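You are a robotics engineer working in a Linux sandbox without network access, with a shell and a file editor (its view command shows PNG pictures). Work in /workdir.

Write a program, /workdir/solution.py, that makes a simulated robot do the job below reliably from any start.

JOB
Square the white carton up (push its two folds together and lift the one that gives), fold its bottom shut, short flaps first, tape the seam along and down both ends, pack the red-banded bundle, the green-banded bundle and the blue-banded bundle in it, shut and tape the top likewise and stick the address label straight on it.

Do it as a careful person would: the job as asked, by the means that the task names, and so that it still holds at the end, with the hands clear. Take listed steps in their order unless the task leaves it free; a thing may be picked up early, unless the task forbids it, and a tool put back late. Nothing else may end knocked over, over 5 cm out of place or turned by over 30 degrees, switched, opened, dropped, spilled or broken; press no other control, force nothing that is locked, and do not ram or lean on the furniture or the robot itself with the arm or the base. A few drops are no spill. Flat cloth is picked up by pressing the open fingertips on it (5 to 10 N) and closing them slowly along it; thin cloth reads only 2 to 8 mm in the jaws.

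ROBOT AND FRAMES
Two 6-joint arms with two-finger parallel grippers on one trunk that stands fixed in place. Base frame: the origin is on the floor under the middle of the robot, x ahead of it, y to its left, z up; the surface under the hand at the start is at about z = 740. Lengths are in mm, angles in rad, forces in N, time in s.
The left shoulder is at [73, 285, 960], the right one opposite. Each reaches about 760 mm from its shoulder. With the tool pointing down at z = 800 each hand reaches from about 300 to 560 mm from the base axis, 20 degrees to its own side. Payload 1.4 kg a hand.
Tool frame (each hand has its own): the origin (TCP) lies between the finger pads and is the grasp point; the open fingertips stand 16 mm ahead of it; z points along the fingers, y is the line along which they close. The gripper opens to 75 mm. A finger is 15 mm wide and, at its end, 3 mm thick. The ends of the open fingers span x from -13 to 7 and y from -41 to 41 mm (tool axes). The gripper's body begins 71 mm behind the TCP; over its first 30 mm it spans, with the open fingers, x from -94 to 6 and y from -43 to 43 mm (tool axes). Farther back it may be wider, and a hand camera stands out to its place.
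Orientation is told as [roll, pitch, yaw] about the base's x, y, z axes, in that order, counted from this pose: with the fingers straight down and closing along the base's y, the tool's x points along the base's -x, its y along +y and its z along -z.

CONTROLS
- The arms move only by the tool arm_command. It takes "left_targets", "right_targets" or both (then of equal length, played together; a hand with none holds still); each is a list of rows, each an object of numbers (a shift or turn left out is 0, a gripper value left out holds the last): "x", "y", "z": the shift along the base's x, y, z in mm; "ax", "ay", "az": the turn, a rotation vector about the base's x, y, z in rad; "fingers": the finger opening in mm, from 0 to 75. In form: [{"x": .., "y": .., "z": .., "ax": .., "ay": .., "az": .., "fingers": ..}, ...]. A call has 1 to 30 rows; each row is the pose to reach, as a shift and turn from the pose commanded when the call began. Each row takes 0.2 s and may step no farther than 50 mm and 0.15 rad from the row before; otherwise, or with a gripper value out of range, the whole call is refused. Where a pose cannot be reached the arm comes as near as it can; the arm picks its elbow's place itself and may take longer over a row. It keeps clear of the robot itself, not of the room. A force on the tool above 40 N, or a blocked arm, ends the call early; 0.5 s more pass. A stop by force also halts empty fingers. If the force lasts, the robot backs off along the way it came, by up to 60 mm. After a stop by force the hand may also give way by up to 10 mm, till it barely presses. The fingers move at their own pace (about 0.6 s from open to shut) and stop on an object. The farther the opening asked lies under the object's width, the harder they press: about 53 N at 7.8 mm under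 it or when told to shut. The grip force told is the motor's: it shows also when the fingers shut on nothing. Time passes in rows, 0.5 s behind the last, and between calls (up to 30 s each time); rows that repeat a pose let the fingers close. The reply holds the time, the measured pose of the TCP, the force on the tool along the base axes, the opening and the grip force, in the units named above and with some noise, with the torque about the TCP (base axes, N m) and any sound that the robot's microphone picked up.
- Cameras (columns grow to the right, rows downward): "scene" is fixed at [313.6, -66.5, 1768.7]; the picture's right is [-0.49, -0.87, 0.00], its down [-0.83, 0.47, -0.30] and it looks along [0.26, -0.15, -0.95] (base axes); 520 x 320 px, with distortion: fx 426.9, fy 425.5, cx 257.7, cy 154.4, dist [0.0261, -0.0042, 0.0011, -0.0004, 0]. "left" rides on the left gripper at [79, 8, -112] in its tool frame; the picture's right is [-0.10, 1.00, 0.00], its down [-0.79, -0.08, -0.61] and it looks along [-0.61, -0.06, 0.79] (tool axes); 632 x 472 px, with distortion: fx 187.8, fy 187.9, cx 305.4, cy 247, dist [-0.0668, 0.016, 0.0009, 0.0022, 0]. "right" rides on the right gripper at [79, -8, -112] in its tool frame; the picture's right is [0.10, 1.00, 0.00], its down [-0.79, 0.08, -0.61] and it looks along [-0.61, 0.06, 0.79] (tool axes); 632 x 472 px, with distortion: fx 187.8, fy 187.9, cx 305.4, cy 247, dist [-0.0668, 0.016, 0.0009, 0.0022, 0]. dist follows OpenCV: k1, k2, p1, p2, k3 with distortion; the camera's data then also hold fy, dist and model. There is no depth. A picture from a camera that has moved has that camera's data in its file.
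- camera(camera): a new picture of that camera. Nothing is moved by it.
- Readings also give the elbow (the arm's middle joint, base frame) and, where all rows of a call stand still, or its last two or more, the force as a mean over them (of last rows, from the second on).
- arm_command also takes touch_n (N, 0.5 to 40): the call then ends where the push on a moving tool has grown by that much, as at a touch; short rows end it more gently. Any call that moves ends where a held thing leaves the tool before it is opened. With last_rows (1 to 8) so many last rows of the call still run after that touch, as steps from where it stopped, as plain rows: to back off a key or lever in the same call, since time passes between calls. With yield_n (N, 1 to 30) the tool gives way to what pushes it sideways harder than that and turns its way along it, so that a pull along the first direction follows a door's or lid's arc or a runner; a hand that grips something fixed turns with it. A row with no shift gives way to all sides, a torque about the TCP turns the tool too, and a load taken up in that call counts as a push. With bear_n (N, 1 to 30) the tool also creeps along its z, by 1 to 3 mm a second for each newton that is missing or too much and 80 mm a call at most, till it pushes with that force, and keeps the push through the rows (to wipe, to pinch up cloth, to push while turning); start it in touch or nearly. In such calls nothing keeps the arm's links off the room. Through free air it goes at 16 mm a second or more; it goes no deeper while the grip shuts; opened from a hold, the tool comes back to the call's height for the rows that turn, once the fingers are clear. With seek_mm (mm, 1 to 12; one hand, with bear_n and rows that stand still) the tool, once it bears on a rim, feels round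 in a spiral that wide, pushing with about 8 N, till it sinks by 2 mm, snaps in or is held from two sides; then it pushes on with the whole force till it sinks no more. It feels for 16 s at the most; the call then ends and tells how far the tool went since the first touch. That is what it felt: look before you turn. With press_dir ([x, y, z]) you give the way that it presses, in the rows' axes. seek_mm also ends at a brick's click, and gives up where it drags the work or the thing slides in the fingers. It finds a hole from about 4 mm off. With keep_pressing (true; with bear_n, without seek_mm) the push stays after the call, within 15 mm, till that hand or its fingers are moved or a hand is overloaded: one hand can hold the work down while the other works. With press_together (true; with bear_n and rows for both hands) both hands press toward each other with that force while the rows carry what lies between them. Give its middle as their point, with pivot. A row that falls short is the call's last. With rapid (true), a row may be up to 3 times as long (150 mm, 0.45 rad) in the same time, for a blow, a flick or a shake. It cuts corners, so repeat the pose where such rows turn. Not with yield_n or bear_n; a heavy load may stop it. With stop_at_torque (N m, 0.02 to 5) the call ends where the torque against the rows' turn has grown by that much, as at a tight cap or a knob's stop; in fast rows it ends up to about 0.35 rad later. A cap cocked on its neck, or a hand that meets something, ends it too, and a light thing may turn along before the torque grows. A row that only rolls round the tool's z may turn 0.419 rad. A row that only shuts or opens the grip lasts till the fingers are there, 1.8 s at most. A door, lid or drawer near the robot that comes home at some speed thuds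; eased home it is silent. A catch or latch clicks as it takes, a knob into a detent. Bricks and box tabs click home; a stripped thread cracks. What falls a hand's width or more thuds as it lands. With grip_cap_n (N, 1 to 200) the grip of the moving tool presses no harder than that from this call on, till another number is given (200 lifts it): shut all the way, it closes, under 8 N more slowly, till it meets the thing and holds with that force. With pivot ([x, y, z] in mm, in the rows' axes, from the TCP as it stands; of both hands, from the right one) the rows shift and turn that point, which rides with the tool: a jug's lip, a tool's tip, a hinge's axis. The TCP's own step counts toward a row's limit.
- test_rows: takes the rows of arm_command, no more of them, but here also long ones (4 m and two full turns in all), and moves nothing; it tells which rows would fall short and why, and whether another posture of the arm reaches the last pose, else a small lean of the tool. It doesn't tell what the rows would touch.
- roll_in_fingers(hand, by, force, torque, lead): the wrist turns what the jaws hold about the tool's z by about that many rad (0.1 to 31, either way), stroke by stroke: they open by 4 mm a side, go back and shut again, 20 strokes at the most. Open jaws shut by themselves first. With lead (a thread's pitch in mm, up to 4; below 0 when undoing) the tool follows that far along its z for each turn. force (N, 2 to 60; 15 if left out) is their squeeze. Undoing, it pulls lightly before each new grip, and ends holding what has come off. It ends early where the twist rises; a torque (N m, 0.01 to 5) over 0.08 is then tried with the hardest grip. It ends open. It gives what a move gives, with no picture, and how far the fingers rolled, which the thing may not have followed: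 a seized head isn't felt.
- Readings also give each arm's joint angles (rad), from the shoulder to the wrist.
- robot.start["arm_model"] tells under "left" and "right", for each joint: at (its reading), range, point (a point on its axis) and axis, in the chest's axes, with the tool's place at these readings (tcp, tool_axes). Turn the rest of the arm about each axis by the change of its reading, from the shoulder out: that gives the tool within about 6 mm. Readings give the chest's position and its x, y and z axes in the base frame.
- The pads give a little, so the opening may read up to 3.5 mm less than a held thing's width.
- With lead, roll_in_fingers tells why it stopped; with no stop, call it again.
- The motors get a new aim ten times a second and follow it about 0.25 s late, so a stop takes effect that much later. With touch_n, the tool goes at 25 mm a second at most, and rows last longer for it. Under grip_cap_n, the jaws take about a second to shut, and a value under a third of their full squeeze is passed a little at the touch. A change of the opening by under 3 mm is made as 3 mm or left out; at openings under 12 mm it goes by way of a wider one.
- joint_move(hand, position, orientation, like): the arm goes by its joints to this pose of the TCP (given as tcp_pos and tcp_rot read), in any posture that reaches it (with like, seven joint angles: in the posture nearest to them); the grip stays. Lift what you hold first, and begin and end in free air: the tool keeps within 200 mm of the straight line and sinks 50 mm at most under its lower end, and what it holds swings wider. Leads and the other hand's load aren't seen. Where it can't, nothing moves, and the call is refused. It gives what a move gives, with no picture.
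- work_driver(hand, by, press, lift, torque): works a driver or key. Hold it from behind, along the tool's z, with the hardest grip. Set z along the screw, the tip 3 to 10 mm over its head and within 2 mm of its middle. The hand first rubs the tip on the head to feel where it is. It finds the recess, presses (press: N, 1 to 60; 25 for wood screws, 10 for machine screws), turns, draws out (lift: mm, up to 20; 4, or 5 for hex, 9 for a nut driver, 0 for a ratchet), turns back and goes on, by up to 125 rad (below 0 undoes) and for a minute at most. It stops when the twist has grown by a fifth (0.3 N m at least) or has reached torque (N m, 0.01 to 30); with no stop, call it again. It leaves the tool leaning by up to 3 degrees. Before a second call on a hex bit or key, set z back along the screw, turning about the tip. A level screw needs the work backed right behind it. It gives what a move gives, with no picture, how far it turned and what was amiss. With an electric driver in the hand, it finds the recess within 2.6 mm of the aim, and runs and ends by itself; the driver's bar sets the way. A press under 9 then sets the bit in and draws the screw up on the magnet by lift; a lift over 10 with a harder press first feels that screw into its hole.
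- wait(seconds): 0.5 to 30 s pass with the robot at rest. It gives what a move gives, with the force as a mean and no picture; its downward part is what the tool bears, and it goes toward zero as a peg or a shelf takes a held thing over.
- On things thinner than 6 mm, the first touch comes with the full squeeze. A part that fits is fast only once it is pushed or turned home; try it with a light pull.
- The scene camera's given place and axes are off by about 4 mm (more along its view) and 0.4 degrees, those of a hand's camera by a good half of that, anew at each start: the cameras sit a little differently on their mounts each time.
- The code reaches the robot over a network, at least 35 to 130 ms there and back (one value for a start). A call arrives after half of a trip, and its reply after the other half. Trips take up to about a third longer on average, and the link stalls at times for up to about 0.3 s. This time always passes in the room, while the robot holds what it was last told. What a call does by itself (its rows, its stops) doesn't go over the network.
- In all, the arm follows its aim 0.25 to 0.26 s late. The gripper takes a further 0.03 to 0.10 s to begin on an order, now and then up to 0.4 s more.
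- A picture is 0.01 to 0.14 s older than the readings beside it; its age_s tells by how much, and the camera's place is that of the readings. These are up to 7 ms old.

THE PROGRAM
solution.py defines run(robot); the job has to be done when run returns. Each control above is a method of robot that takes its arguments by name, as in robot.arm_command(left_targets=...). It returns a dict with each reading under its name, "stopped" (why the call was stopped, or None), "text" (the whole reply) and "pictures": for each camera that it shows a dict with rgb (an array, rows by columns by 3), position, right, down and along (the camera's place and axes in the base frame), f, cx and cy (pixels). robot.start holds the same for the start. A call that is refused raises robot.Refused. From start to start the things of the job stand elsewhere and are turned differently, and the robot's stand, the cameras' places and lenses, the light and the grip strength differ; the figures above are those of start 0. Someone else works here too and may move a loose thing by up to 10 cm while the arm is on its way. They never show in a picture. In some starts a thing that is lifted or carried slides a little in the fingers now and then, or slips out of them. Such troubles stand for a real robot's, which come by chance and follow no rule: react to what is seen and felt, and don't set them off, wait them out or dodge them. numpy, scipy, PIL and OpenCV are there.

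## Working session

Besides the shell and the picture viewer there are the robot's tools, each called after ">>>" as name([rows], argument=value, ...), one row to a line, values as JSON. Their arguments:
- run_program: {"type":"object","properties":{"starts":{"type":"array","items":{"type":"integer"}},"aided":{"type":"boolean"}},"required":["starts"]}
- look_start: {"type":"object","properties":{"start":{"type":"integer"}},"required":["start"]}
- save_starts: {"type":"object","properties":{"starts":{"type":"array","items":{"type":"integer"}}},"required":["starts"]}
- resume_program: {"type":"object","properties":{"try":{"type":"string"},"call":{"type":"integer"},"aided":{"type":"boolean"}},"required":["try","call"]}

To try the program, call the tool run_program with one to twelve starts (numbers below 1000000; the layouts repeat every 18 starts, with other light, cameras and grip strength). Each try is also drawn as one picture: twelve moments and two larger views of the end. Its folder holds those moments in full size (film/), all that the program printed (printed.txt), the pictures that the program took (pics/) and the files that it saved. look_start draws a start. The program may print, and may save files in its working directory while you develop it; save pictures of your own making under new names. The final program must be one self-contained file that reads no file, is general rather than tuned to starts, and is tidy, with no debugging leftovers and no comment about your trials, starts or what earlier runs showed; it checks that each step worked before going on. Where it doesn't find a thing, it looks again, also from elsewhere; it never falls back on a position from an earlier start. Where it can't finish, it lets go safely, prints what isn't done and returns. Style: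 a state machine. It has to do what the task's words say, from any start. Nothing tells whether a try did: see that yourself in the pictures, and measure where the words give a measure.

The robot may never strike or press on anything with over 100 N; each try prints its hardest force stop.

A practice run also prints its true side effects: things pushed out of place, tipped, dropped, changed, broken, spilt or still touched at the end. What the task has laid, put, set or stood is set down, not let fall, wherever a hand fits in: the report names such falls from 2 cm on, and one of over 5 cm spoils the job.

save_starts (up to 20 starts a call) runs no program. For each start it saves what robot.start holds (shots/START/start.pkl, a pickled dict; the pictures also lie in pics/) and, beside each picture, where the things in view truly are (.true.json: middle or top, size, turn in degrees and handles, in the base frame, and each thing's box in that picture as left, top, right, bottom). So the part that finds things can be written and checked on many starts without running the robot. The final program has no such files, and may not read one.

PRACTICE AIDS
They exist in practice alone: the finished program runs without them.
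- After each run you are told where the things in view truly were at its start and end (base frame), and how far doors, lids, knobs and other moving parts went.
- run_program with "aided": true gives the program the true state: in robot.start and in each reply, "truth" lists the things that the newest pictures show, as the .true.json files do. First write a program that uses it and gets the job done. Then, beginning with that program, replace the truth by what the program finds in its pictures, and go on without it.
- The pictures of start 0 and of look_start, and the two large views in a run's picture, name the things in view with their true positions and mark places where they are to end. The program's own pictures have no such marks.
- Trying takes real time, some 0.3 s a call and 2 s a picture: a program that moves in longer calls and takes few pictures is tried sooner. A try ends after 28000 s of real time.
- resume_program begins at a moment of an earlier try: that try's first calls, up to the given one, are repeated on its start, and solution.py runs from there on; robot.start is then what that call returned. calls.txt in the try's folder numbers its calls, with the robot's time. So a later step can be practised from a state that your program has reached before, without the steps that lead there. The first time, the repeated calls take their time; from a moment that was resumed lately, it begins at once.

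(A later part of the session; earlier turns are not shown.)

```bash
cd /workdir && cat src/l_gun.py src/l_tape.py
```

```text
# ---------------------------------------------------------------- handling the tape gun

GUN_MIDDLE = Pose([-31.4, -6.2, 0])
GUN_BALLS = np.array([(*about(Z, k * 60 * DEG) @ (26 * X), 30) for k in range(6)]
                     + [(110, -62, z, 13) for z in (-16, 0, 16)] + [(70, -35, z, 18) for z in (-12, 12)]
                     + [(x, -24, 0, 16) for x in range(-70, -181, -22)])
WORKING_GRIPS = grid((-80, -88), (-6, -3, 0, 4), (0, -10, 10), [0])
OTHER_GRIPS = grid((-80, -92, -105, -120, -140, -165), span(40, 10), (0, -10, 10, -20, 20, -30, 30), (0, 180))


def gun_grip(x=-86, tilt=0, roll=0, spin=0):
    """A grip of the gun's handle from its upper side; without spin, the camera is toward the hub."""
    R = about(X, roll * DEG) @ about(Y, -tilt * DEG) @ axes(-Z, x=X) @ about(Z, spin * DEG)
    return Pose([x, -24, 0], R) @ Pose(4 * Z)


def gun_scores(job, poses, grips):
    """Scores grips of the gun where it lies, and the way down to them."""
    options = dict(opening=50, load=NO_LOAD, touching=True, ignore=('arm', 'gun'))
    return np.minimum(*(job.rate(job.right, poses @ grips + height * Z, **options) for height in (0, 50)))


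def grip_worth(job, rows):
    """Scores rows of gun_grip's arguments for taking the gun up; the nearer to square and to the hub, the better."""
    grips, balls = stack([gun_grip(*row) for row in rows]), hand_balls(50)
    centres = grips.at(balls[:, :3])
    room = (np.maximum(norm(centres[..., :2]) - 56, centres[..., 2] - 28) - balls[:, 3]).min(-1)    # to the roll
    score = np.minimum(np.minimum(gun_scores(job, job.gun, grips), room / 6), 0.8)
    return np.where(score > 0.1, score - np.abs(rows - [-84, -2, 0, 0]) @ [1 / 250, 1 / 200, 1 / 60, 0], -9)


def gun_places(job):
    """Free places for the gun round its home, and how far each is from it; 1 is out of place."""
    changes = grid(span(132, 12), span(132, 12), np.arange(-24, 85, 6))
    places = slid(job.gun_home @ GUN_MIDDLE, changes) @ GUN_MIDDLE.inverse()
    cost = np.maximum(norm(changes[:, :2]) / 50, np.abs(changes[:, 2]) / 30) + norm(changes) / 1000
    points, home = places.at(GUN_BALLS[:, :3]), job.gun_home.at(GUN_BALLS[:, :3])
    beyond = job.table.local(points)[..., 0].max(-1) - job.table.local(home)[:, 0].max()
    room = job.table_room(points[:, :11], ('gun',))
    free = (room > min(25, room[cost.argmin()] - 3)) & (beyond < 25)
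    return places[free], cost[free]


def find_gun(job):
    """Looks for the gun where it was last, and then all over the table. Its home moves with it."""
    last = job.gun
    shot = job.look_from(job.right, last.at(GUN.points[::4]), (220, 330), 0.75)
    pose, part = locate([shot], GUN, last, 125, 45, 12)
    if part < 0.45:
        pose, part = locate(overview(job), GUN, flat_pose(250, -500, 0, GUN_HEIGHT), (320, 300), 180, 14)
    if part < 0.4:
        raise Failed('the tape gun is lost')
    job.note_gun(pose)
    if not job.gun_home or last.gap(pose)[0] > 25:
        job.gun_home = pose @ last.inverse() @ (job.gun_home or last)


def check_hold(job):
    job.gun_hold = job.see_hold(job.right, GUN, job.gun_hold, GUN_BALLS, 0.3)


def pick_gun(job, x, tilt, roll, spin):
    arm, planned, grip = job.right, job.gun, gun_grip(x, tilt, roll, spin)
    job.travel(arm, planned @ grip + 55 * Z, 50)
    pose, part = locate([job.shot(arm)], GUN, planned, 30, 10, 6, rise=5)
    if part < 0.35 or arm.reach(pose @ grip)[1] < -0.02:
        raise Failed('the tape gun is not where it was')
    job.move(arm, pose @ grip + 35 * Z)
    job.settle(arm, 1.5)
    job.move(arm, pose @ grip, speed=60)
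    job.settle(arm, 2)
    if arm.true_pose().p[2] > arm.aim.pose.p[2] + 5 or not 17 < job.grip(arm, 0) < 29:
        job.grip(arm, 50)
        job.shift(arm, 55 * Z)
        raise Failed('the tape gun was not gripped')
    job.forget('gun')
    job.gun_hold = gun_grip(x, tilt, 0, spin)
    arm.hold(job.gun_hold, GUN_BALLS, 4)
    job.shift(arm, 25 * Z, speed=50)
    check_hold(job)


def lay_gun(job, goal):
    """Lays the gun down till the table bears it, and lets go."""
    arm = job.right
    job.travel(arm, goal @ job.gun_hold + 25 * Z, margin=12, pace=0.7)
    check_hold(job)
    pose = goal @ job.gun_hold
    job.move(arm, pose + 15 * Z)
    job.settle(arm, 3, 2)
    job.move(arm, pose, speed=40)
    job.move(arm, pose, push=-4.5 * Z, speed=40)
    job.grip(arm, 50)
    job.note_gun(goal)
    job.gun_hold = None
    job.move(arm, pose + 55 * Z, speed=80)


def nearest_place(job, places, cost, hold):
    """The place of least cost at which the gun can be laid down with a hold, and that cost."""
    among = np.flatnonzero(job.right.reach(places @ hold)[1] > 0.04)
    among = among[np.argsort(cost[among])[:150]]
    score = gun_scores(job, places[among], hold)
    total = np.where(score > 0.25, cost[among] + 0.3 * np.maximum(0.8 - score, 0), 9)
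    return (places[among[total.argmin()]], total.min()) if len(among) else (None, 9)


def move_gun(job, places, cost):
    """Takes the gun with any grip that serves, and lays it at the best of some places."""
    worth, options = grip_worth(job, OTHER_GRIPS), []
    for number in np.argsort(-worth)[:40]:
        if worth[number] > -9:
            goal, price = nearest_place(job, places, cost, gun_grip(*OTHER_GRIPS[number] * [1, 1, 0, 1]))
            options.append((price - worth[number], goal, OTHER_GRIPS[number]))
    price, goal, row = min(options, key=lambda option: option[0], default=(9, None, None))
    job.trace('move gun', round(price, 2), row)
    if price > 5:
        raise Failed('the hand does not get at the tape gun')
    pick_gun(job, *row)
    lay_gun(job, goal)


def take_gun(job):
    """Takes the gun for taping; first it is turned, if the wrist does not reach round to that grip."""
    find_gun(job)
    worth = grip_worth(job, WORKING_GRIPS)
    if worth.max() > 0.1:
        pick_gun(job, *WORKING_GRIPS[worth.argmax()])
        return tape
    places, cost = gun_places(job)
    among = np.flatnonzero(job.right.reach(places @ gun_grip(tilt=-2))[1] > 0.16)
    among = among[np.argsort(cost[among])[:300]]
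    among = among[gun_scores(job, places[among], gun_grip(tilt=-2)) > 0.8]
    move_gun(job, places[among], cost[among])
    return take_gun


def put_gun_down(job):
    goal, price = nearest_place(job, *gun_places(job), job.gun_hold)
    if price > 5:
        raise Failed('there is no place for the tape gun')
    lay_gun(job, goal)
    return check_tape


def return_gun(job):
    """Sees to it that the gun lies as it was found."""
    find_gun(job)
    shift, angle = (job.gun @ GUN_MIDDLE).gap(job.gun_home @ GUN_MIDDLE)
    if shift < 38 and angle < 24 * DEG:
        return reach_label
    move_gun(job, *gun_places(job))
    return return_gun


# ---------------------------------------------------------------- taping

ROLLER, ROLLER_RADIUS = np.array([108.0, -59, 0]), 12.5
TAPE_TRACK = [(140, -45, 85), (131, 22, 85), (25, 15, 82), (-104, 15, 18), (-133, 20, 10), (-126, -21, -10),
              (-126, -63, 0), (-126, -63, 45), (-160, -63, 40)]     # the roller's x and z, and the handle's rise


def gun_pose(x, z, rise):
    """The gun in the lid's frame, its handle leading to the left."""
    return placed([x, 0, z], about(Y, rise * DEG) @ about(X, math.pi / 2), ROLLER)


def held_balls(grip, balls):
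    return np.column_stack([grip.local(balls[:, :3]), balls[:, 3]])


def taping_scores(job, poses):
    """Scores an array of poses of the standing carton for the gun's getting round it."""
    grip = gun_grip(tilt=-3)
    track = stack([Carton(Pose()).lid @ gun_pose(*mark) @ grip for mark in TAPE_TRACK])
    score = job.rate(job.right, poses[:, None] @ track, opening=22, load=held_balls(grip, GUN_BALLS),
                     ignore=('arm', 'carton')).min(1)
    foot = poses.at(grid((-113, 0, 113), (-78, 0, 78), [0])) * [1, 1, 0] + (TABLE + 30) * Z
    crossing = (poses.p[:, 1] + 235) / 100      # farther to the right, the forearms meet as the left end is taped
    return np.min([score, job.table_room(foot, ('carton',), 45) / 25, crossing], 0)


def work_scores(job, poses):
    """Scores an array of poses of the standing carton for being packed, shut and taped there."""
    carton = Carton(Pose())
    tasks = [(job.left, [long_step(carton, side, angle, roll, 0).pose + 20 * Z * (angle == 0)
                         for side in LONG for angle, roll in ((0, 12), (90, 0))], 75),
             (job.right, [bridge_step(carton, 85, 0).pose, bridge_step(carton, 0, 0).pose,
                          latch_step(carton, 4, 0).pose], 0)]
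    if poses.p[0, 2] < ON_FLAPS - 30:
        tasks.append((job.right, [packing_path(colour)[k] @ PACK_GRIPS[colour][0] for colour in BANDS for k in (0, -1)], 60))
    scores = [job.rate(arm, poses[:, None] @ stack(keys), opening=opening, load=NO_LOAD, ignore=('arm', 'carton')).min(1)
              for arm, keys, opening in tasks]
    return np.min(scores + [taping_scores(job, poses)], 0)


def work_place(job, height):
    """The best pose for the standing carton, with room for its being set down a little off."""
    xs, ys, yaws = range(380, 521, 14), range(-224, -83, 12), range(-104, -71, 4)
    poses = slid(Pose(height * Z), grid(xs, ys, yaws))
    score = np.clip(work_scores(job, poses), -0.5, 1).reshape(len(xs), len(ys), -1)
    return poses[(uniform_filter(score, 3, mode='constant') + 0.3 * score).argmax()]


def swing(job):
    """Swings the shut carton about its left end, where the left hand holds it, if the gun would not get round it."""
    arm, carton, angles = job.right, job.carton, span(24, 2)
    pivot = Pose(carton.pose.at(-95 * X))
    swings = pivot @ Pose(R=about(Z, angles * DEG)) @ pivot.inverse()
    scores = np.minimum(taping_scores(job, swings @ carton.pose), 0.9)
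    best = (uniform_filter(scores, 3) - np.abs(angles) / 200).argmax()
    job.trace('swing', np.round(scores[::2], 1), angles[best])
    if scores[angles == 0] > min(0.5, scores[best] - 0.15):
        return take_gun
    wall = carton.wall('front' if angles[best] > 0 else 'back')
    out = wall.R[:, 2]
    poses = join(*(placed(wall.at([0, up, BOARD + 10]) + 90 * carton.pose.R[:, 0], TURNS, TIP) for up in (0, 28)))
    gaps = hand_room(carton, poses, 0)
    poses = (poses + -gaps[:, None] * out)[gaps > -6]
    ways = join(poses[None] + 20 * out, swings[[best], None] @ poses)
    score = job.rate(arm, ways, opening=0, touching=True, ignore=('carton',)).min(0) - 0.2 * poses.R[:, :, 2] @ out
    pose = poses[score.argmax()]
    job.trace(score.max(), pose.R[:, 2])
    job.travel(arm, pose + 20 * out, 0)
    job.move(arm, pose, speed=60)
    job.move(arm, swings[best] @ pose, push=-2 * out, speed=40)
    job.settle(arm, 4, 2)
    job.trace('swung')
    job.move(arm, swings[best] @ pose + 30 * out)
    job.note_carton(carton.at(swings[best] @ carton.pose))
    find_carton(job)
    return swing


def steadying_step(job, carton, steps):
    """The left fingertips press stiffly on the lid, near the seam and clear of some steps of the right arm."""
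    (left, right), turns = job.arms, TURNS[TURNS[:, 2, 2] < -0.4]
    push = -13 * Z - 3.5 * carton.pose.R[:, 0]
    poses = join(*(placed(carton.lid.at(spot), turns, TIP) for spot in grid((-15, -45, -75), span(50, 25), [BOARD])))
    poses = poses[left.reach(poses + 45 * Z)[1] > 0.03]
    poses = poses[job.rate(left, poses, opening=0, touching=True, ignore=('arm',)) > 0.4]
    q, others = left.reach(poses)[0], right.reach(stack([step.pose for step in steps]))[0]
    torque, sent = left.torques(q, push, TIP), [*others, *(job.command(right, step) for step in steps)]
    strain, aside = left.give(q, torque) / MOST_GIVE, np.abs(carton.lid.local(poses.at(TIP))[:, 1])
    ordered = q + torque / STIFFNESS / np.maximum(strain, 1)[:, None]
    room = np.minimum(job.clearance(left, q, 0, ignore=('carton',), other_q=others, touching=True),
                      apart(left.balls(ordered, 0), right.balls(sent, load=NO_LOAD)) + 4)
    best = (np.minimum(room, 12) - np.maximum(10 * strain, 40 * strain - 30) - aside / 12).argmax()
    job.trace('steady', room.max(), room[best], strain[best], carton.lid.local(poses[best].at(TIP)), poses[best].R[:, 2] @ carton.pose.R)
    return Step(poses[best], push)


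def tape(job):
    """Rolls the gun up the right end, along the seam and down the left end, and tips it to cut the tape."""
    left, right = job.arms
    carton, felt = job.carton, np.zeros(3)
    along, wall, top = carton.pose.R[:, 0], HALF[0] + BOARD + ROLLER_RADIUS, BOARD + ROLLER_RADIUS

    def step(x, z, rise, sideways=0, down=0):
        """The roller's place and the handle's rise, with the pushes along the carton and down."""
        pose = carton.lid @ (gun_pose(x, z, rise) + felt) @ job.gun_hold
        return Step(pose, sideways * along - down * Z, point=job.gun_hold.local(ROLLER))

    def roll(*marks):
        job.follow({right: [step(*mark) for mark in marks]}, 45)
        job.trace(marks[-1])
        return np.clip(lag(right) @ carton.pose.R, -12, 12)

    def postures(*marks):
        return right.reach(stack([step(*mark).pose for mark in marks]))[0]

    job.travel(right, step(165, -30, 85).pose, pace=0.7)
    check_hold(job)
    roll((140, -45, 85))
    job.settle(right)
    job.move(left, left.aim.pose, push=2 * along - 12 * Z, point=PADDLE)
    felt[0] = roll((wall, -45, 85, -3), (wall, -45, 85, -7), (wall, -45, 85, -7))[0]
    roll((wall, -13, 85, -6.5, -1))
    job.move(left, left.aim.pose, push=-12 * Z, point=PADDLE)
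    roll((127, -13, 85), (131, 22, 85, 0, -1), (104, 22, 82))
    felt[2] = roll((104, top, 82), (104, top, 82, 0, 3))[2]
    felt[2] += roll((104, top, 82, 0, 7))[2] / 2
    roll((65, top, 82, -1, 7), (25, top, 82, -1, 7))

    job.follow({left: [Step(left.aim.pose), Step(left.aim.pose + (70 * Z - 40 * along))]}, 80)
    job.make_way(left, postures((25, top, 82), (-20, top, 60), (-65, top, 38), *TAPE_TRACK[3:]))
    roll((-20, top, 60, -1, 7), (-65, top, 38, -1, 7), (-104, top, 18, -1, 7))
    roll((-106, 18, 18), (-133, 20, 10), (-133, -21, -10))
    job.settle(right)

    steady = steadying_step(job, carton, [step(-wall, -21, -10, 7.5), step(-wall, -63, 0, 7.5)])
    job.travel(left, steady.pose + 25 * Z, 0, margin=10)
    job.settle(left, 1.5)
    job.follow({left: [Step(steady.pose), Step(steady.pose, -4 * Z), Step(steady.pose, -11 * Z)]}, 60)
    felt[0] += roll((-wall, -21, -10, 3))[0]
    job.follow({left: [steady]}, 60)
    roll((-wall, -21, -10, 7.5))
    roll((-wall, -63, 0, 7.5, 1))
    roll((-wall, -63, 0))
    job.follow({left: [Step(steady.pose), Step(steady.pose + 45 * Z)]}, 80)
    job.make_way(left, postures((-wall, -63, 0), (-wall, -63, 25), *TAPE_TRACK[-2:]))
    roll((-wall, -63, 52), (-160, -63, 45), (-190, -30, 35))
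    return put_gun_down


def check_tape(job):
    """Sees that the lid stays shut by itself, and that the tape runs over it and down both ends."""
    job.rest(job.left)
    carton = find_carton(job, guesses=LID_GUESSES)
    if min(carton.angles[side, TOP] for side in LONG) < 80 * DEG:
        raise Failed('the tape does not keep the flaps shut')
    for arm, side in zip(job.arms[::-1], SHORT[::-1]):
        wall, across = carton.wall(side), span(42, 6)
        rows = [wall.at(grid(across, [up], [BOARD + 1])) for up in (15, 28)]
        rows += [carton.lid.at(grid([x * SIDES[side][0]], across, [BOARD + 1])) for x in (60, 90)]
        job.rest(job.other(arm))
        shot = job.look_from(arm, np.vstack(rows), (130, 230), 0.85, side=unit(wall.R[:, 2] + Z))
        colours = shot.colour_at(warmth, np.array(rows))
        brown = colours > middle(colours[:, [0, 1, -2, -1]]) + 0.25
        job.trace(side, brown.sum(1), np.isnan(colours).sum(1))
        if ((brown | np.isnan(colours)).sum(1) < 4).any():
            raise Failed(f'the tape does not run down the {side} end')
    return return_gun if carton.taped else turn_over
```

```bash
cd /workdir && cat src/m_flip.py src/n_pack.py src/o_label.py
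```

```text
# ---------------------------------------------------------------- turning the carton over

SPREAD = 40.0


def rolling_path(carton, goal, angle):
    """The carton's poses as it is lifted, rolled about its length by an angle, and set down at a goal."""
    corners, end = carton_corners(carton.at(Pose())), goal @ Pose(R=about(X, -angle))
    parts = np.r_[0, np.linspace(0, 1, round(abs(angle) / (15 * DEG)) + 1), 1]
    poses = stack([carton.pose.toward(end, part) @ Pose(R=about(X, part * angle)) for part in parts])
    lift = np.r_[0, np.full(len(parts) - 2, 20), 0]
    return poses + (TABLE + lift - poses.at(corners)[..., 2].min(-1))[:, None] * Z


def plan_roll(job, carton, goal, angle):
    """The score of a roll, the carton's path, and the poses of both tools along it.

    The spread left fingertips bear on the left wall and turn it; the right ones serve as a pivot.
    """
    path, own, ease = rolling_path(carton, goal, angle), carton.at(Pose()), dict(ignore=('arm', 'carton'))
    height, leans, options = own.balls()[:, 2].mean(), span(30, 7.5) * DEG, []
    for roll in np.arange(0, 360, 15) * DEG:
        turns = about(Z, roll) @ READ_UPRIGHT @ about(Y, leans)
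        grips = own.wall('left') @ placed([0, height, BOARD] + 9 * np.abs(np.sin(leans))[:, None] * Z, turns, TIP - 3 * X)
        scores = job.rate(job.left, path[:, None] @ grips, opening=SPREAD, **ease) - np.abs(leans) / 3
        if scores.max(1).min() > 0:
            chosen, score = job.sequence(scores, grips.R, 2.0)
            options.append((score, path @ grips[chosen]))
    if not options:
        return -9, path, None
    score, left = max(options, key=lambda option: option[0])
    along = path.R[len(path.p) // 2, :, 0]
    turns = TURNS[TURNS[:, :, 2] @ along < -0.75]
    right = placed((path @ own.wall('right')).at([0, height, BOARD + 2])[:, None], turns, TIP)
    scores = np.minimum(job.rate(job.right, right, opening=0, **ease),
                        hand_room(own, Pose(10 * X) @ path.inverse()[:, None] @ right, 0) / 8).min(0)
    best = (scores - 2 * np.maximum(0.87 + turns[:, :, 2] @ along, 0)).argmax()
    room = min((thing.distance(path.at(own.balls()[:, :3])).min() for name, thing in job.things.items()
                if not name.startswith('carton')))
    return min(score, scores[best], room / 25), path, {job.left: left, job.right: right[:, best]}


def carry_between(job, path, tools, fingers):
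    """Squeezes the carton between both hands, takes it along a path, and lets go."""
    inward = {arm: arm.side * path.R[:, :, 0] for arm in tools}
    for arm in (job.right, job.left):
        job.travel(arm, tools[arm][0] + -25 * inward[arm][0], fingers[arm])
        job.settle(arm, 2)

    def hold(stages, force, gap=0, down=0):
        job.follow({arm: [Step(tools[arm][k] + -gap * inward[arm][k], force * inward[arm][k] - down * Z)
                          for k in stages] for arm in tools}, 70 if len(stages) > 1 else 40)
        job.trace(stages[-1], force)
        return norm(job.left.true_pose().at(TIP) - job.right.true_pose().at(TIP))

    hold([0], 0, 2)
    hold([0], 3)
    for arm in tools:
        tools[arm] += np.clip(lag(arm) @ inward[arm][0], -10, 10) * inward[arm]
    width, last = hold([0], 6.5), len(path.p) - 1
    for stage in range(1, last, 2):
        if hold([stage, min(stage + 1, last - 1)], 6.5) < width - 25:
            raise Failed('the carton has slipped from between the hands')
    hold([last], 6.5, down=1)
    hold([last], 0)
    hold([last], 0, 35)
    job.note_carton(job.carton.at(path[last]).righted())


def roll_carton(job, goal, angles):
    """Takes the carton between both hands, rolls it over about its length and sets it down near a goal."""
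    plans = []
    for change in grid((0, -20, -40, -60, -85), (0, 25), [0]):
        if max((plan[0] for plan in plans), default=0) < 0.45:
            plans += [plan_roll(job, job.carton, slid(goal, change), angle) for angle in angles]
    score, path, tools = max(plans, key=lambda plan: plan[0])
    job.trace('roll', np.round([plan[0] for plan in plans], 2), goal.p, path.p[-1])
    if score < 0.05:
        raise Failed('the hands cannot turn the carton over here')
    carry_between(job, path, tools, {job.left: SPREAD, job.right: 0})


def plan_slide(job, goal):
    """The score of sliding the shut carton between both hands to a goal, its path, and the poses of both tools."""
    own, tools = job.carton.at(Pose()), {}
    path = stack([job.carton.pose.toward(goal, part) for part in np.linspace(0, 1, 4)])
    scores = [job.table_room(path[1:].at(grid(span(113, 38), span(78, 39), (-45, 0, 50))), ('carton',), 45).min() / 20]
    leans, spins, tilts = grid(np.arange(10, 81, 14), (0, 180), span(30, 15)).T * DEG
    for arm, side in zip(job.arms, SHORT) if scores[0] > 0 else ():
        wall, out = own.wall(side), SIDES[side]
        grips = placed(wall.at([0, 8, 12]), wall.R @ about(Z, tilts) @ about(X, leans) @ axes(-Y, y=X) @ about(Z, spins), TIP)
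        gaps = hand_room(own, grips, SPREAD)
        grips += -gaps[:, None] * out
        poses = join(path[:, None] @ grips, path[[0, -1], None] @ (grips + 35 * out))
        score = np.minimum(job.rate(arm, poses, opening=SPREAD, ignore=('arm', 'carton')).min(0), gaps + 2)
        best = (np.minimum(score, 0.8) - np.abs(tilts) / 3 - np.abs(leans - 0.7) / 10).argmax()
        tools[arm] = path @ grips[best]
        scores.append(score[best])
    return min(scores), path, tools


def turn_over(job):
    """Stands the carton on its taped bottom."""
    job.rest(job.left)
    roll_carton(job, work_place(job, ON_BOTTOM) @ Pose(R=about(X, math.pi)), (math.pi, -math.pi))
    return line_up


# ---------------------------------------------------------------- packing

FLOOR = Pose((2 * BOARD - HALF[2]) * Z, about(Z, math.pi))      # in the carton's frame, x to its left
PACKING = dict(zip(BANDS, ([(40, 186, 16), (42, 150, 12), (48, 100, 9), (54, 45, 8), (53, 8, 8)],
                           [(-40, 186, 16), (-42, 150, 13), (-48, 100, 12), (-55, 42, 12), (-50, 9, 12)],
                           [(0, 186, 16), (0, 150, 12), (0, 100, 8), (0, 39, 6)])))     # x, z and roll, from the top


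def packing_path(colour):
    """A bundle's poses on its way into the carton: to the left end, to the right end, or on top of those two."""
    return stack([FLOOR @ Pose([x, -8, z], about(X, -roll * DEG)) for x, z, roll in PACKING[colour]])


def pack(job):
    """Lays the next bundle in the carton."""
    arm, colour = job.right, next(colour for colour in BANDS if colour not in job.packed)
    bundles, grips = packing_path(colour), PACK_GRIPS[colour]
    scores = grip_scores(job, arm, colour, job.bundles[colour], grips)
    job.trace(colour, scores)
    if scores.max() < 0.1:
        if not any(to_shelf(job, colour, least) or into_reach(job, colour, least) for least in (0.1, -1)):
            raise Failed(f'the {colour}-banded bundle cannot be reached')
        return pack
    pick_bundle(job, arm, colour, grips[scores.argmax()], grips[0])
    job.travel(arm, job.carton.pose @ bundles[0] @ grips[0] + 6 * Z, margin=10)
    if job.see_hold(arm, BANDS[colour], grips[0], BUNDLE_BALLS, 0.3).gap(grips[0])[0] > 10:
        raise Failed(f'the {colour}-banded bundle has slid in the fingers')
    carton = sight_carton(job, job.shot(arm), 9, rise=4)
    if not carton:
        raise Failed('the carton is not where it was')
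    path = carton.pose @ bundles @ grips[0]
    job.move(arm, path[0])
    job.settle(arm, 2)
    for stage in range(1, len(path.p)):
        job.move(arm, path[stage], speed=60)
        job.trace(stage)
        if lag(arm)[2] > 12:
            job.follow({arm: [Step(pose) for pose in path[stage - 1::-1]]}, 80)
            raise Failed(f'the {colour}-banded bundle does not go in')
    job.grip(arm, 66)
    job.follow({arm: [Step(pose) for pose in path[-2::-1]]}, 80)
    check_packed(job, colour)
    return pack if len(job.packed) < len(BANDS) else line_up


def check_packed(job, colour):
    """Sees that a bundle lies in its place in the carton, low enough for the flaps to shut."""
    for number in range(3):
        carton = glance(job, job.right)
        place = carton.pose @ Pose(packing_path(colour).p[-1] - 7 * Z)
        shot = job.look_from(job.right, place.at(FOOT), slant=0.9, afresh=True) if number else job.shot(job.right)
        found = locate_bundle([shot], colour, place, 30, rise=10)
        job.trace('in', found and carton.pose.local(found.p))
        if found and found.p[2] + BUNDLE[2] < carton.lid.p[2]:
            job.packed.append(colour)
            return
    raise Failed(f'the {colour}-banded bundle does not lie in the carton')


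# ---------------------------------------------------------------- the label

def curl(angle, line=-19):
    """Tips the label's far end down about one of the lines where it bends most."""
    return Pose(line * Y, about(X, -np.asarray(angle) * DEG)) @ Pose(-line * Y)


def label_holds():
    """Tool poses, in the label's frame, that pinch its free end from ahead or from a side."""
    headings, spins = grid(span(90, 15) * DEG, (0, math.pi)).T
    aside = np.sin(headings)[:, None]
    return placed(23 * aside * X - (43 + 3 * np.abs(aside)) * Y, about(Z, headings) @ axes(Y, y=Z) @ about(Z, spins),
                  TIP - 3 * X)


LABEL_HOLDS = label_holds()
LABEL_PLACES = stack([Pose([0, y, BOARD], about(Z, yaw * DEG)) for y, yaw in grid((-31, 31), (-90, 90))])    # on the lid
LABEL_BALLS = np.insert(grid(span(32, 32), span(51, 34), (0, -22)), 3, 9, 1)
THIRDS = np.digitize(LABEL.points[:, 1], (-19, 19))
DROOPING = LABEL[THIRDS == 0] + LABEL[THIRDS == 1].at(curl(14)) + LABEL[THIRDS == 2].at(curl(14) @ curl(4, 19))


def taking_path(hold, angle):
    """The tool, in the label's frame: looking at it, before it, round its free end, and having drawn it off."""
    grip, ahead = curl(angle) @ hold + -24 * math.sin(angle * DEG) * Z, hold.R[..., 2]
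    return stack([grip + (55 * Z - 45 * ahead), grip + -35 * ahead, grip, grip + [0, -45, 75], grip + [0, -55, 110]])


def laying_path(hold, angle):
    """The tool, in the frame of the label's place: sinking so that its far edge stays put, and drawn back."""
    down = curl(angle) @ hold
    return stack([down + [0, y, z] for y, z in ((18, 64), (18, 43), (8, 30), (2, 15), (0, 4))]
                 + [down + (8 * Z - 45 * hold.R[..., 2])])


def plan_taking(job, arm, poses):
    """For each of some poses of the carton and each hold: the best score of taking the label, and its angle."""
    angles = np.array([15, 5, 25])
    paths = job.label @ stack([taking_path(LABEL_HOLDS, angle) for angle in angles])
    score = job.rate(arm, paths, opening=30, touching=True, ignore=('arm', 'carton', 'label sheet'))
    centres, radii = arm.balls(arm.reach(paths)[0], 30)
    room = np.array([(Block(pose, 2 * (HALF + BOARD)).distance(centres) - radii).min(-1) for pose in poses])
    score = np.minimum(np.minimum(score, room / 25).min(2), 0.8) - np.abs(angles - 14)[:, None] / 300
    return score.max(1), angles[score.argmax(1)]


def plan_laying(job, arm, poses, holds):
    """For each of some poses of the carton and each hold: the best score of laying the label, its place and angle."""
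    own, ways = job.carton.at(Pose()), grid(range(len(LABEL_PLACES.p)), (25, 19, 32))
    paths = stack([own.lid @ LABEL_PLACES[int(k)] @ laying_path(holds, angle)[[0, -2, -1]] for k, angle in ways])
    tools = poses[:, None, None, None] @ paths
    score = job.rate(arm, tools, opening=12, load=NO_LOAD, ignore=('arm', 'carton'))
    helper = job.other(arm).base    # the other hand is to press just ahead of these fingers
    barred = np.maximum(norm(tools.at(70 * Z) - helper) - 620, 0) / 400
    barred += 0.5 * np.maximum((tools.R[..., 2] * unit(tools.p - helper)).sum(-1) - 0.3, 0)
    score = (np.minimum(np.minimum(score, hand_room(own, paths, 12) / 6), 0.8) - barred).min(2)
    score -= np.abs(ways[:, 1:] - 25) / 300
    return score.max(1), ways[score.argmax(1)]


def plan_label(job, poses):
    """For each of some poses of the carton: the best score of labelling it, the arm, its hold and angle."""
    plans = []
    for arm in job.arms:
        taking, angles = plan_taking(job, arm, poses)
        scores = np.minimum(taking, plan_laying(job, arm, poses, LABEL_HOLDS)[0]) - np.abs(LABEL_HOLDS.p[:, 0]) / 400
        plans.append([(score.max(), arm, LABEL_HOLDS[score.argmax()], angle[score.argmax()])
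                      for score, angle in zip(scores, angles)])
    return [max(pair, key=lambda plan: plan[0]) for pair in zip(*plans)]


def find_label(job):
    """Looks for the label where it was last, and then all over the table."""
    shot = job.look_from(job.right, job.label.at(LABEL.points[::3]), (200, 330), 0.65)
    pose = locate_label([shot], job.label, 125) or locate_label(overview(job), job.label, (300, 360))
    if not pose:
        raise Failed('the label is not on its feeder')
    job.note_label(pose)


def choose_slide(job):
    """The carton's path and the tools' poses for sliding it to where it is best labelled; None if it may stay."""
    now = plan_label(job, stack([job.carton.pose]))[0][0]
    if now > 0.5:
        return None
    changes = grid(np.arange(-200, 1, 40), np.arange(-200, 51, 50), (-50, -25, 0, 25))
    slides = [(change, *plan_slide(job, slid(job.carton.pose, change))) for change in changes]
    slides = [slide for slide in slides if slide[1] > 0.15] or slides[:1]
    goals = stack([path[-1] for _, _, path, _ in slides])
    later = np.min([[plan[0] for plan in plan_label(job, slid(goals, (off, 0, 0)))] for off in (0, 15)], 0)
    scores = [min(score, ease + 0.35) - norm(change * [1, 1, 3]) / 1500 for score, (change, ease, *_) in zip(later, slides)]
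    best = int(np.argmax(scores))
    job.trace('slide', round(now, 2), len(slides), slides[best][:2], later[best])
    return slides[best][2:] if scores[best] > now + 0.1 and slides[best][1] > 0.15 else None


def reach_label(job):
    """Slides the carton aside, if it is in the way of fetching the label or the hand would not get round to it."""
    job.rest(job.left)
    find_label(job)
    find_carton(job)
    slide = choose_slide(job)
    if not slide:
        return take_label
    carry_between(job, *slide, dict.fromkeys(job.arms, SPREAD))
    return reach_label


def take_label(job):
    """Pinches the label's free end and draws it off the feeder."""
    score, arm, hold, angle = plan_label(job, stack([job.carton.pose]))[0]
    job.trace(score, arm.name, hold.p, hold.R[:, 1], angle)
    if score < 0:
        raise Failed('no hand gets the label to the carton')
    path = taking_path(hold, angle)
    job.rest(job.other(arm))
    job.travel(arm, job.label @ path[0], 30, margin=12)
    pose, part = locate([job.shot(arm)], LABEL, job.label, 24, 8, 6, rise=6)
    if part < 0.45:
        raise Failed('the label is not where it was')
    job.move(arm, pose @ path[1], speed=80)
    job.settle(arm, 1)
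    job.move(arm, pose @ path[2], speed=40)
    if norm(lag(arm)) > 9 or job.grip(arm, 0) > 1.5:
        job.grip(arm, 30)
        job.move(arm, pose @ path[1], speed=40)
        raise Failed('the fingers do not get round the label')
    job.follow({arm: [Step(pose @ one) for one in path[3:]]}, 50)
    job.forget('label sheet')
    job.label_hold = arm, hold
    return stick_label


def pressing_poses(job, arm, spots):
    """The score of pressing on some spots with the shut fingertips, and the tool's poses there."""
    turns = TURNS[TURNS[:, 2, 2] < -0.55]
    poses = placed(spots[:, None], turns, TIP)
    score = job.rate(arm, join(poses, poses + 30 * Z), opening=0, touching=True).min(0)
    best = (np.minimum(score, 0.6) - 0.4 * turns[:, 2, 2]).argmax()
    return score[best], poses[:, best]


def aim_label(job, arm, hold):
    """Holds the label over its place, by what the other hand sees. Gives that place and the way down to it."""
    number, angle = plan_laying(job, arm, stack([job.carton.pose]), stack([hold]))[1][0, 0]
    place, eye = LABEL_PLACES[int(number)], job.other(arm)
    arm.hold(hold, LABEL_BALLS)
    job.travel(arm, job.carton.lid @ place @ laying_path(hold, angle)[0], margin=10, pace=0.7)
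    arm.hold()
    points, last = (arm.aim.pose @ hold.inverse()).at(DROOPING.points[::3]), None
    for attempt in range(5):
        job.settle(arm, 1)
        shot = job.shot(eye) if last else job.look_from(eye, points, (150, 240), 0.85, attempt > 0)
        carton, seen = sight_carton(job, shot, 30, rise=4), locate_held(shot, DROOPING, hold, 4, arm)
        job.trace('aim', carton is not None, seen.p - hold.p, turn_of(seen.R @ hold.R.T) / DEG)
        if carton and seen is not hold:
            hold, last = seen, carton.lid @ place @ laying_path(seen, angle)
            shift, turned = arm.true_pose().gap(last[0])
            if shift < 4 and turned < 2.5 * DEG:
                return carton.lid @ place, last
            job.move(arm, last[0], speed=60)
        else:
            last = None
    raise Failed('the label is not to be seen in the hand')


def stick_label(job):
    """Lays the label on the lid; the other hand holds it there while the fingers come away from its glue."""
    arm, hold = job.label_hold
    helper = job.other(arm)
    place, path = aim_label(job, arm, hold)
    job.follow({arm: [Step(pose) for pose in path[:-1]]}, 40)
    job.settle(arm, 5, 1)
    score, (press,) = pressing_poses(job, helper, place.at([[0, 26, 0]]))
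    job.trace('laid', score, press.R[:, 2])
    if score > 0:
        job.travel(helper, press + 35 * Z, 0, margin=8)
        job.follow({helper: [Step(press), Step(press, -8 * Z)]}, 50)
    job.grip(arm, 12)
    job.move(arm, path[-1], speed=30)
    job.label_hold, job.label_place = None, job.carton.lid.inverse() @ place
    job.trace('released')
    if score > 0:
        job.follow({helper: [Step(press), Step(press + 50 * Z)]}, 80)
    return press_label


def see_label(job, arm):
    """The label's pose on the lid."""
    for attempt in range(3):
        place = job.carton.lid @ job.label_place
        shot = job.look_from(arm, place.at(LABEL.points[::3]), (170, 260), 0.85, attempt > 0)
        carton = sight_carton(job, shot, 30, rise=4)
        if carton:
            pose, part = locate([shot], LABEL, carton.lid @ job.label_place, 18, 12, 4)
            job.trace('label', part, (carton.lid.inverse() @ pose).p, yaw_of(carton.lid.inverse() @ pose) / DEG)
            if part > 0.4:
                return carton.lid.inverse() @ pose
    raise Failed('the label is not to be seen on the carton')


def press_label(job):
    """Presses the label on all over, and sees that it lies straight and wholly on the lid."""
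    spots = grid((-25, 0, 25), (40, 0, -40), [0])
    arm = max(job.arms, key=lambda one: one.reach(placed((job.carton.lid @ job.label_place).p, READ_UPRIGHT, TIP))[1])
    job.rest(job.other(arm))
    label = see_label(job, arm)
    poses = pressing_poses(job, arm, (job.carton.lid @ label).at(spots))[1]
    job.travel(arm, poses[0] + 30 * Z, 0, margin=10)
    for pose in poses:
        job.follow({arm: [Step(pose + 25 * Z), Step(pose), *[Step(pose, -10 * Z)] * 3, Step(pose), Step(pose + 25 * Z)]}, 80)
    label = see_label(job, arm)
    job.rest(arm)
    if abs(label.R[0, 0]) > math.sin(6 * DEG) or (np.abs(label.at(LABEL.points)[:, :2]) > HALF[:2] + BOARD + 1).any():
        print('The label is stuck on, but it does not lie straight on the lid.')
    return None
```

```bash
cd /workdir && ls runs | sed 's/_.*//' | uniq -c | awk '$1>2' | tr '\n' ';'; echo; for d in $(ls -d runs/* | sort -V | tail -5); do echo $d $(stat -c %y $d/printed.txt | cut -c1-19) $(wc -l < $d/calls.txt); done; cat mk.py
```

```text
      4 011;     12 078;      6 079;      5 080;      3 081;      3 083;
runs/107_start6 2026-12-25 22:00:51 779
runs/108_start6 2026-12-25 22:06:44 806
runs/109_start6 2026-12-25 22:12:06 844
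runs/110_start6 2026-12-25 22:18:53 825
runs/111_start6 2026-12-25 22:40:11 794
"""mk.py [eN.py|final] [RUN CALL]: builds solution.py, with the state of an earlier run at a call"""
import sys,glob,pickle,zlib,base64,py_compile,os
os.chdir('/workdir/src'); a=sys.argv[1:]
files=sorted(glob.glob('[a-w]_*.py'))
if a[0]!='final': files+=['dbg.py']+sorted(glob.glob('x_*.py'))+[a[0]]
s=''.join(open(f).read() for f in files)
if len(a)>1:
    d=sorted(glob.glob(f'/workdir/runs/{a[1]}'+('' if '_' in a[1] else '*')))[-1]; n=int(a[2]); best=None; s+=f'\nBASE = {n}\n'
    f=open(d+'/state.pkl','rb')
    while True:
        try: k,tag,v=pickle.load(f)
        except EOFError: break
        if k<=n and tag!='end': best=(k,tag,v)
    print('state of call',best[:2]); s+=f'FIRST = {best[1]!r}\n'; s+=f'STATE = {base64.b64encode(zlib.compress(best[2]))!r}\n'
open('../solution.py','w').write(s); py_compile.compile('../solution.py',doraise=True)
```

```bash
cd /workdir && for r in 078 079 080; do for d in $(ls -d runs/${r}_* | sort -V); do echo $d $(stat -c %y $d/printed.txt | cut -c12-19) $(wc -l < $d/calls.txt) $(grep -o 'real=[0-9]*' $d/printed.txt | tail -1); done; done; ls -d runs/077* runs/081*; stat -c %y runs/077*/printed.txt | cut -c12-19; cat src/c_see.py
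```

```text
runs/078_start0 17:20:01 32
runs/078_start2 17:18:39 9
runs/078_start3 17:19:58 31
runs/078_start5 17:19:15 31
runs/078_start6 17:19:16 32
runs/078_start7 17:19:10 31
runs/078_start8 17:19:44 19
runs/078_start11 17:19:38 32
runs/078_start13 17:19:29 31
runs/078_start15 17:19:36 31
runs/078_start16 17:19:41 32
runs/078_start17 17:19:25 9
runs/079_start1 17:32:47 70
runs/079_start2 17:32:53 70
runs/079_start6 17:32:50 69
runs/079_start8 17:32:36 68
runs/079_start9 17:32:53 68
runs/079_start17 17:32:49 69
runs/080_start0 17:53:56 270 real=619
runs/080_start2 17:53:31 270 real=599
runs/080_start6 17:53:48 271 real=619
runs/080_start9 17:53:40 270 real=579
runs/080_start17 17:53:38 269 real=606
runs/077_start1
runs/081_start0
runs/081_start6
runs/081_start9
17:04:37


# ---------------------------------------------------------------- seeing

def whiteness(rgb):
    return rgb.min(-1) / 80


def hues(rgb):
    """How much redder, and how much bluer, than green each pixel is."""
    logs = np.log(rgb + 10)
    return logs[..., 0] - logs[..., 1], logs[..., 2] - logs[..., 1]


def unlettered(values):
    """Fills in the thin white lettering on a coloured ground."""
    return cv2.morphologyEx(values, cv2.MORPH_CLOSE, np.ones((5, 5)))


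def redness(rgb):
    red, blue = hues(rgb)
    return unlettered(np.maximum(red + 0.35 * np.minimum(blue, 0), 0.15))


def greenness(rgb):
    red, blue = hues(rgb)
    return unlettered(1.5 * np.maximum(-red - np.maximum(blue, 0), -0.1))


def blueness(rgb):
    return unlettered(np.maximum(-warmth(rgb), -0.2))


def warmth(rgb):
    red, blue = hues(rgb)
    return red - blue


def middle(values):
    """The median of those values that are known; NaN if there are too few."""
    values = np.ravel(values)
    return np.median(values[np.isfinite(values)]) if np.isfinite(values).sum() > 2 else np.nan


def mount_of(arm, picture):
    """The camera's pose in the tool frame."""
    return arm.read.inverse() @ Pose(picture['position'], axes(picture['along'], x=np.array(picture['right'])))


class Shot:
    """A picture from a hand's camera, freed of its distortion, with the robot itself blanked out."""

    def __init__(self, body, arm, picture):
        self.arm, self.bent, self.mount, self.layers = arm, arm.bent(), mount_of(arm, picture), {}
        lens = np.array([[picture['f'], 0, picture['cx']], [0, picture['fy'], picture['cy']], [0, 0, 1]])
        self.lens = lens + [[0, 0, 24], [0, 0, 16], [0, 0, 0]]
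        height, width = picture['rgb'].shape[:2]
        self.size = (width + 48, height + 32)
        u, v = cv2.initUndistortRectifyMap(lens, np.array(picture['dist'], float), None, self.lens, self.size,
                                           cv2.CV_32FC1)
        self.rgb = cv2.remap(picture['rgb'], u, v, cv2.INTER_CUBIC, borderMode=cv2.BORDER_REPLICATE)
        self.blank = (u < 2) | (u > width - 3) | (v < 2) | (v > height - 3) | self.robot_in_view(body)
        self.blank[[0, -1]] = self.blank[:, [0, -1]] = True

    def robot_in_view(self, body):
        camera = self.camera()
        rows, columns = (np.arange(1.5, n, 4) for n in self.size[::-1])
        rays = unit(grid(rows, columns, [1])[:, [1, 0, 2]] @ np.linalg.inv(self.lens).T)
        covered = np.zeros(len(rays), bool)
        for arm in body.arms:
            centres, radii = arm.balls(arm.q, arm.opening)
            centres, radii = camera.local(centres), radii + (4 if arm is self.arm else 10)
            apart = norm(centres)
            far = apart > radii + 26
            covered |= (rays @ centres[far].T > np.sqrt(apart[far] ** 2 - radii[far] ** 2)).any(-1)
        return cv2.resize(covered.reshape(len(rows), -1).astype(np.uint8), self.size) > 0

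    def camera(self, errors=None):
        errors = self.arm.errors if errors is None else errors
        return (self.arm.true_pose(self.bent, errors) @ self.mount).nudged(errors[9:])

    def pixels(self, local):
        """Pixels of points in the camera's frame; those behind it come out far outside the picture."""
        depth = np.maximum(local[..., 2:], 1e-3)
        return local[..., :2] / depth * np.diag(self.lens)[:2] + self.lens[:2, 2]

    def layer(self, colour, blur):
        """A measure of colour at each pixel; NaN where the picture is blank."""
        if (colour, blur) not in self.layers:
            values = colour(cv2.GaussianBlur(self.rgb.astype(np.float32), (0, 0), 0.6))
            self.layers[colour, blur] = np.where(self.blank, np.nan, cv2.GaussianBlur(values, (0, 0), blur or 0.1))
        return self.layers[colour, blur]

    def pick(self, colour, pixels, blur=1):
        u, v = (np.clip(pixels[..., k] + 0.5, 0, self.size[k] - 1).astype(np.int32) for k in (0, 1))
        return self.layer(colour, blur)[v, u]

    def colour_at(self, colour, points, blocks=()):
        """The colour at which points show; NaN where they are hidden."""
        camera = self.camera()
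        values = self.pick(colour, self.pixels(camera.local(points)))
        for thing in (SHELF, *blocks):
            values[thing.hides(camera.p, points)] = np.nan
        return values

    def trace(self, outline, camera):
        """Where the points of an outline show, and the outward normals of their edges in the picture."""
        at, ahead, beside = (self.pixels(camera.local(outline.points + d)) for d in (0, outline.along, outline.out))
        normal = unit((ahead - at)[:, ::-1] * [1, -1] + 1e-9)
        return at, normal * np.sign(((beside - at) * normal).sum(-1))[:, None]

    def edges(self, outline, camera, radius, blocks=()):
        """Seeks the steepest fall of colour across an outline, within a radius in pixels.

        Gives the numbers of the points for which one is found, its pixels and normals, and how many were in view.
        """
        at, normal = self.trace(outline, camera)
        shown = outline.faces(camera.p) & np.isfinite(self.pick(outline.colour, at, 0))
        for thing in (SHELF, *blocks):
            shown &= ~thing.hides(camera.p, outline.points)
        index, steps = np.flatnonzero(shown), span(radius + 0.75, 0.25)
        line = at[index, None] + steps[:, None] * normal[index, None]
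        values = map_coordinates(self.layer(outline.colour, 0), [line[..., 1], line[..., 0]], order=1, cval=np.nan)
        fall, steps = np.nan_to_num(values[:, :-6] - values[:, 6:]), steps[3:-3]
        peak, top = fall.argmax(1), fall.max(1)
        weight = np.clip(fall - 0.7 * top[:, None], 0, None) * (np.abs(steps - steps[peak][:, None]) < 2)
        found = at[index] + ((weight * steps).sum(1) / (weight.sum(1) + 1e-9))[:, None] * normal[index]
        good = (top > 0.14) & (peak > 0) & (peak < len(steps) - 1)
        return index[good], found[good], normal[index[good]], len(index)


class Outline:
    """Points on the edges at which a colour falls off.

    Each comes with the way along its edge, the way out of its face, that face's normal, and the normal of
    a like face across the edge (or zero), which has to be turned away for the edge to show.
    """

    def __init__(self, colour, rows):
        self.colour, self.rows = colour, np.reshape(rows, (-1, 5, 3))
        self.points, self.along, self.out, self.face, self.across = self.rows.transpose(1, 0, 2)

    def __add__(self, other):
        return Outline(self.colour, np.vstack([self.rows, other.rows]))

    def __getitem__(self, index):
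        return Outline(self.colour, self.rows[index])

    def at(self, pose):
        rows = self.rows @ pose.R.T
        rows[:, 0] += pose.p
        return Outline(self.colour, rows)

    def beside(self, normal):
        """The same edges with a like face of this normal across them."""
        rows = self.rows.copy()
        rows[:, 4] = normal
        return Outline(self.colour, rows)

    def faces(self, eye):
        """Which points are turned so that they show from an eye (or an array of eyes)."""
        return ((eye @ self.face.T > (self.points * self.face).sum(-1))
                & (eye @ self.across.T <= (self.points * self.across).sum(-1)))


def edge(a, b, out, face=Z, across=(0, 0, 0), spacing=5.0):
    """The rows of an outline for one straight edge."""
    a, b = np.array(a, float), np.array(b, float)
    count = max(1, round(norm(b - a) / spacing) - 1)
    return [(a + (b - a) * (k + 1) / (count + 1), unit(b - a), out, face, across) for k in range(count)]


def rectangle(low, high, z, spacing=5.0):
    """The rows of an outline for a level rectangle."""
    (x0, y0), (x1, y1) = low, high
    return [row for a, b, out in (((x0, y0), (x1, y0), -Y), ((x1, y0), (x1, y1), X), ((x1, y1), (x0, y1), Y),
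                                  ((x0, y1), (x0, y0), -X)) for row in edge((*a, z), (*b, z), out, spacing=spacing)]


def support(shots, outline, poses, gap):
    """How much the colour falls across an outline, from a gap inside to a gap outside, at each of the poses."""
    total = np.zeros(len(poses.p))
    pairs = np.vstack([outline.points - gap * outline.out, outline.points + gap * outline.out])
    for shot in shots:
        seen = shot.camera().inverse() @ poses
        blur = int(np.clip(0.6 * gap * shot.lens[0, 0] / np.median(norm(seen.at(pairs.mean(0)))), 1, 5))
        for part in np.array_split(np.arange(len(total)), len(total) * len(pairs) // 200000 + 1):
            inner, outer = np.split(shot.pick(outline.colour, shot.pixels(seen[part].at(pairs)), blur), 2, -1)
            shown = outline.faces(seen[part].inverse().p)
            total[part] += np.nansum(np.clip(inner - outer, -0.4, 0.7) * shown, -1)
    return total


def search(shots, outline, pose, reach, swing, step, pull=0.0):
    """The pose with the most support for an outline, within a reach (x, y) and a swing (degrees) of a first one.

    Pull is the support that the square of the distance from the first one costs.
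    """
    per_mm = 1.3 / DEG / norm(outline.points[:, :2]).max()
    changes = grid(*(span(r, step) for r in np.broadcast_to(reach, 2)), span(swing, step * per_mm))
    thinned = outline[np.unique(np.linspace(0, len(outline.points) - 1, max(40, 2000000 // len(changes))).astype(int))]
    scores = support(shots, thinned, slid(pose, changes), 0.8 * step) - pull * norm(changes[:, :2]) ** 2
    while step > 2.5:
        step /= 2
        near = grid(*[(-step, 0, step)] * 3) * [1, 1, per_mm * (swing > 0)]
        changes = np.unique(np.round((changes[np.argsort(-scores)[:16], None] + near).reshape(-1, 3), 3), axis=0)
        scores = support(shots, outline, slid(pose, changes), max(step, 2.5)) - pull * norm(changes[:, :2]) ** 2
    return slid(pose, changes[scores.argmax()])


def fit(shots, model, spread, blocks=(), radii=(5, 3, 2)):
    """Fits the unknowns of a model, which gives an outline for them, to the edges in pictures.

    Gives the unknowns, their doubt, and the part of the outline in view that lies on an edge.
    """
    x, cameras = np.zeros(len(spread)), [shot.camera() for shot in shots]
    for radius in radii:
        outline = model(x)
        marks = [shot.edges(outline, camera, radius, blocks) for shot, camera in zip(shots, cameras)]

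        def misfit(unknowns):
            points = model(unknowns).points
            return np.concatenate([((shot.pixels(camera.local(points[index])) - found) * normal).sum(-1)
                                   for shot, camera, (index, found, normal, _) in zip(shots, cameras, marks)])

        x, doubt = solve(misfit, x, spread, max(0.6, radius / 5), 4)
    return x, doubt, (np.abs(misfit(x)) < 1.3).sum() / max(sum(mark[3] for mark in marks), 20)


def locate(shots, outline, pose, reach, swing, step, blocks=(), rise=0.01):
    """Seeks a rigid thing that lies level. Gives its pose and how much of it was found, 0 if too little.

    Rise is the doubt about its height, as the arm that carries the camera sees it.
    """
    pose = search(shots, outline, pose, reach, swing, step)
    x, doubt, part = fit(shots, lambda x: outline.at(slid(pose, x[:3]) + x[3] * Z), (8, 8, 6, rise), blocks)
    return slid(pose, x[:3]) + x[3] * Z, part * (doubt[:3].max() < 2 + rise / 3)


def locate_held(shot, outline, hold, doubt, arm=None):
    """The tool's pose in the frame of a thing that may have slid, and tipped by some degrees, in the fingers."""
    tool, own = (arm or shot.arm).true_pose(), outline.at(hold.inverse())
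    changes, found = grid(span(24, 3), [0], span(15, 3), span(4 * doubt, 4)), []
    slips = Pose(changes[:, :3], about(Y, changes[:, 3] * DEG))
    scores = support([shot], own, tool @ slips, 2.5) * (1 - norm(changes) / 150)
    for slip in [slips[k] for k in np.argsort(-scores)[:3]] + [Pose()]:
        x, _, part = fit([shot], lambda x: own.at(tool @ slip.nudged(x)), (4, 0.7, 2 * doubt, 0.2, doubt, 0.4),
                         radii=(8, 5, 3, 2))
        found.append((part - norm(slip.nudged(x).p) / 200, hold @ slip.nudged(x).inverse()))
    part, seen = max(found, key=lambda one: one[0])
    return seen if part > 0.4 else hold


def sighting(shot, outline):
    """Lays an outline on a picture whose camera may be some degrees off; gives the edges found, or None."""
    camera = shot.camera()
    change = grid([0], [0], [0], span(7.2, 1.2), span(7.2, 1.2), span(5, 2.5))
    turned = Pose(camera.p, camera.R @ turn(change[:, 3:] * DEG))
    change = change[support([shot], outline[::2], camera @ turned.inverse(), 5).argmax()]
    for radius in (8, 5, 3, 2):
        index, found, normal, shown = shot.edges(outline, camera.nudged(change), radius)
        if len(index) < max(40, 0.45 * shown):
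            return None

        def misfit(x):
            return ((shot.pixels(camera.nudged(x).local(outline.points[index])) - found) * normal).sum(-1)

        change = solve(misfit, change, [15] * 3 + [4] * 3, max(0.4, radius / 6), 4)[0]
    return (shot, index, found, normal) if np.median(np.abs(misfit(change))) < 0.5 else None


def calibrate(sightings, outline, pose):
    """Finds the errors of the arms, and the pose of a thing on the table, from its outline in many pictures."""
    arms = list({shot.arm: None for shot, *_ in sightings})

    def misfit(x):
        points, parts = slid(pose, x[:3]).at(outline.points), []
        for shot, index, found, normal in sightings:
            camera = shot.camera(x[3:].reshape(-1, 15)[arms.index(shot.arm)])
            parts.append(((shot.pixels(camera.local(points[index[::2]])) - found[::2]) * normal[::2]).sum(-1))
        return np.concatenate(parts)

    spread = np.array([40, 40, 8] + ([1.5] * 6 + [12, 4, 2] + [2.5] * 3 + [0.2] * 3) * len(arms)) / 1.5
    x = solve(misfit, np.zeros(len(spread)), spread, 0.4, 9)[0]
    for arm, errors in zip(arms, x[3:].reshape(-1, 15)):
        arm.errors = errors
    return slid(pose, x[:3]), np.median(np.abs(misfit(x)))
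```

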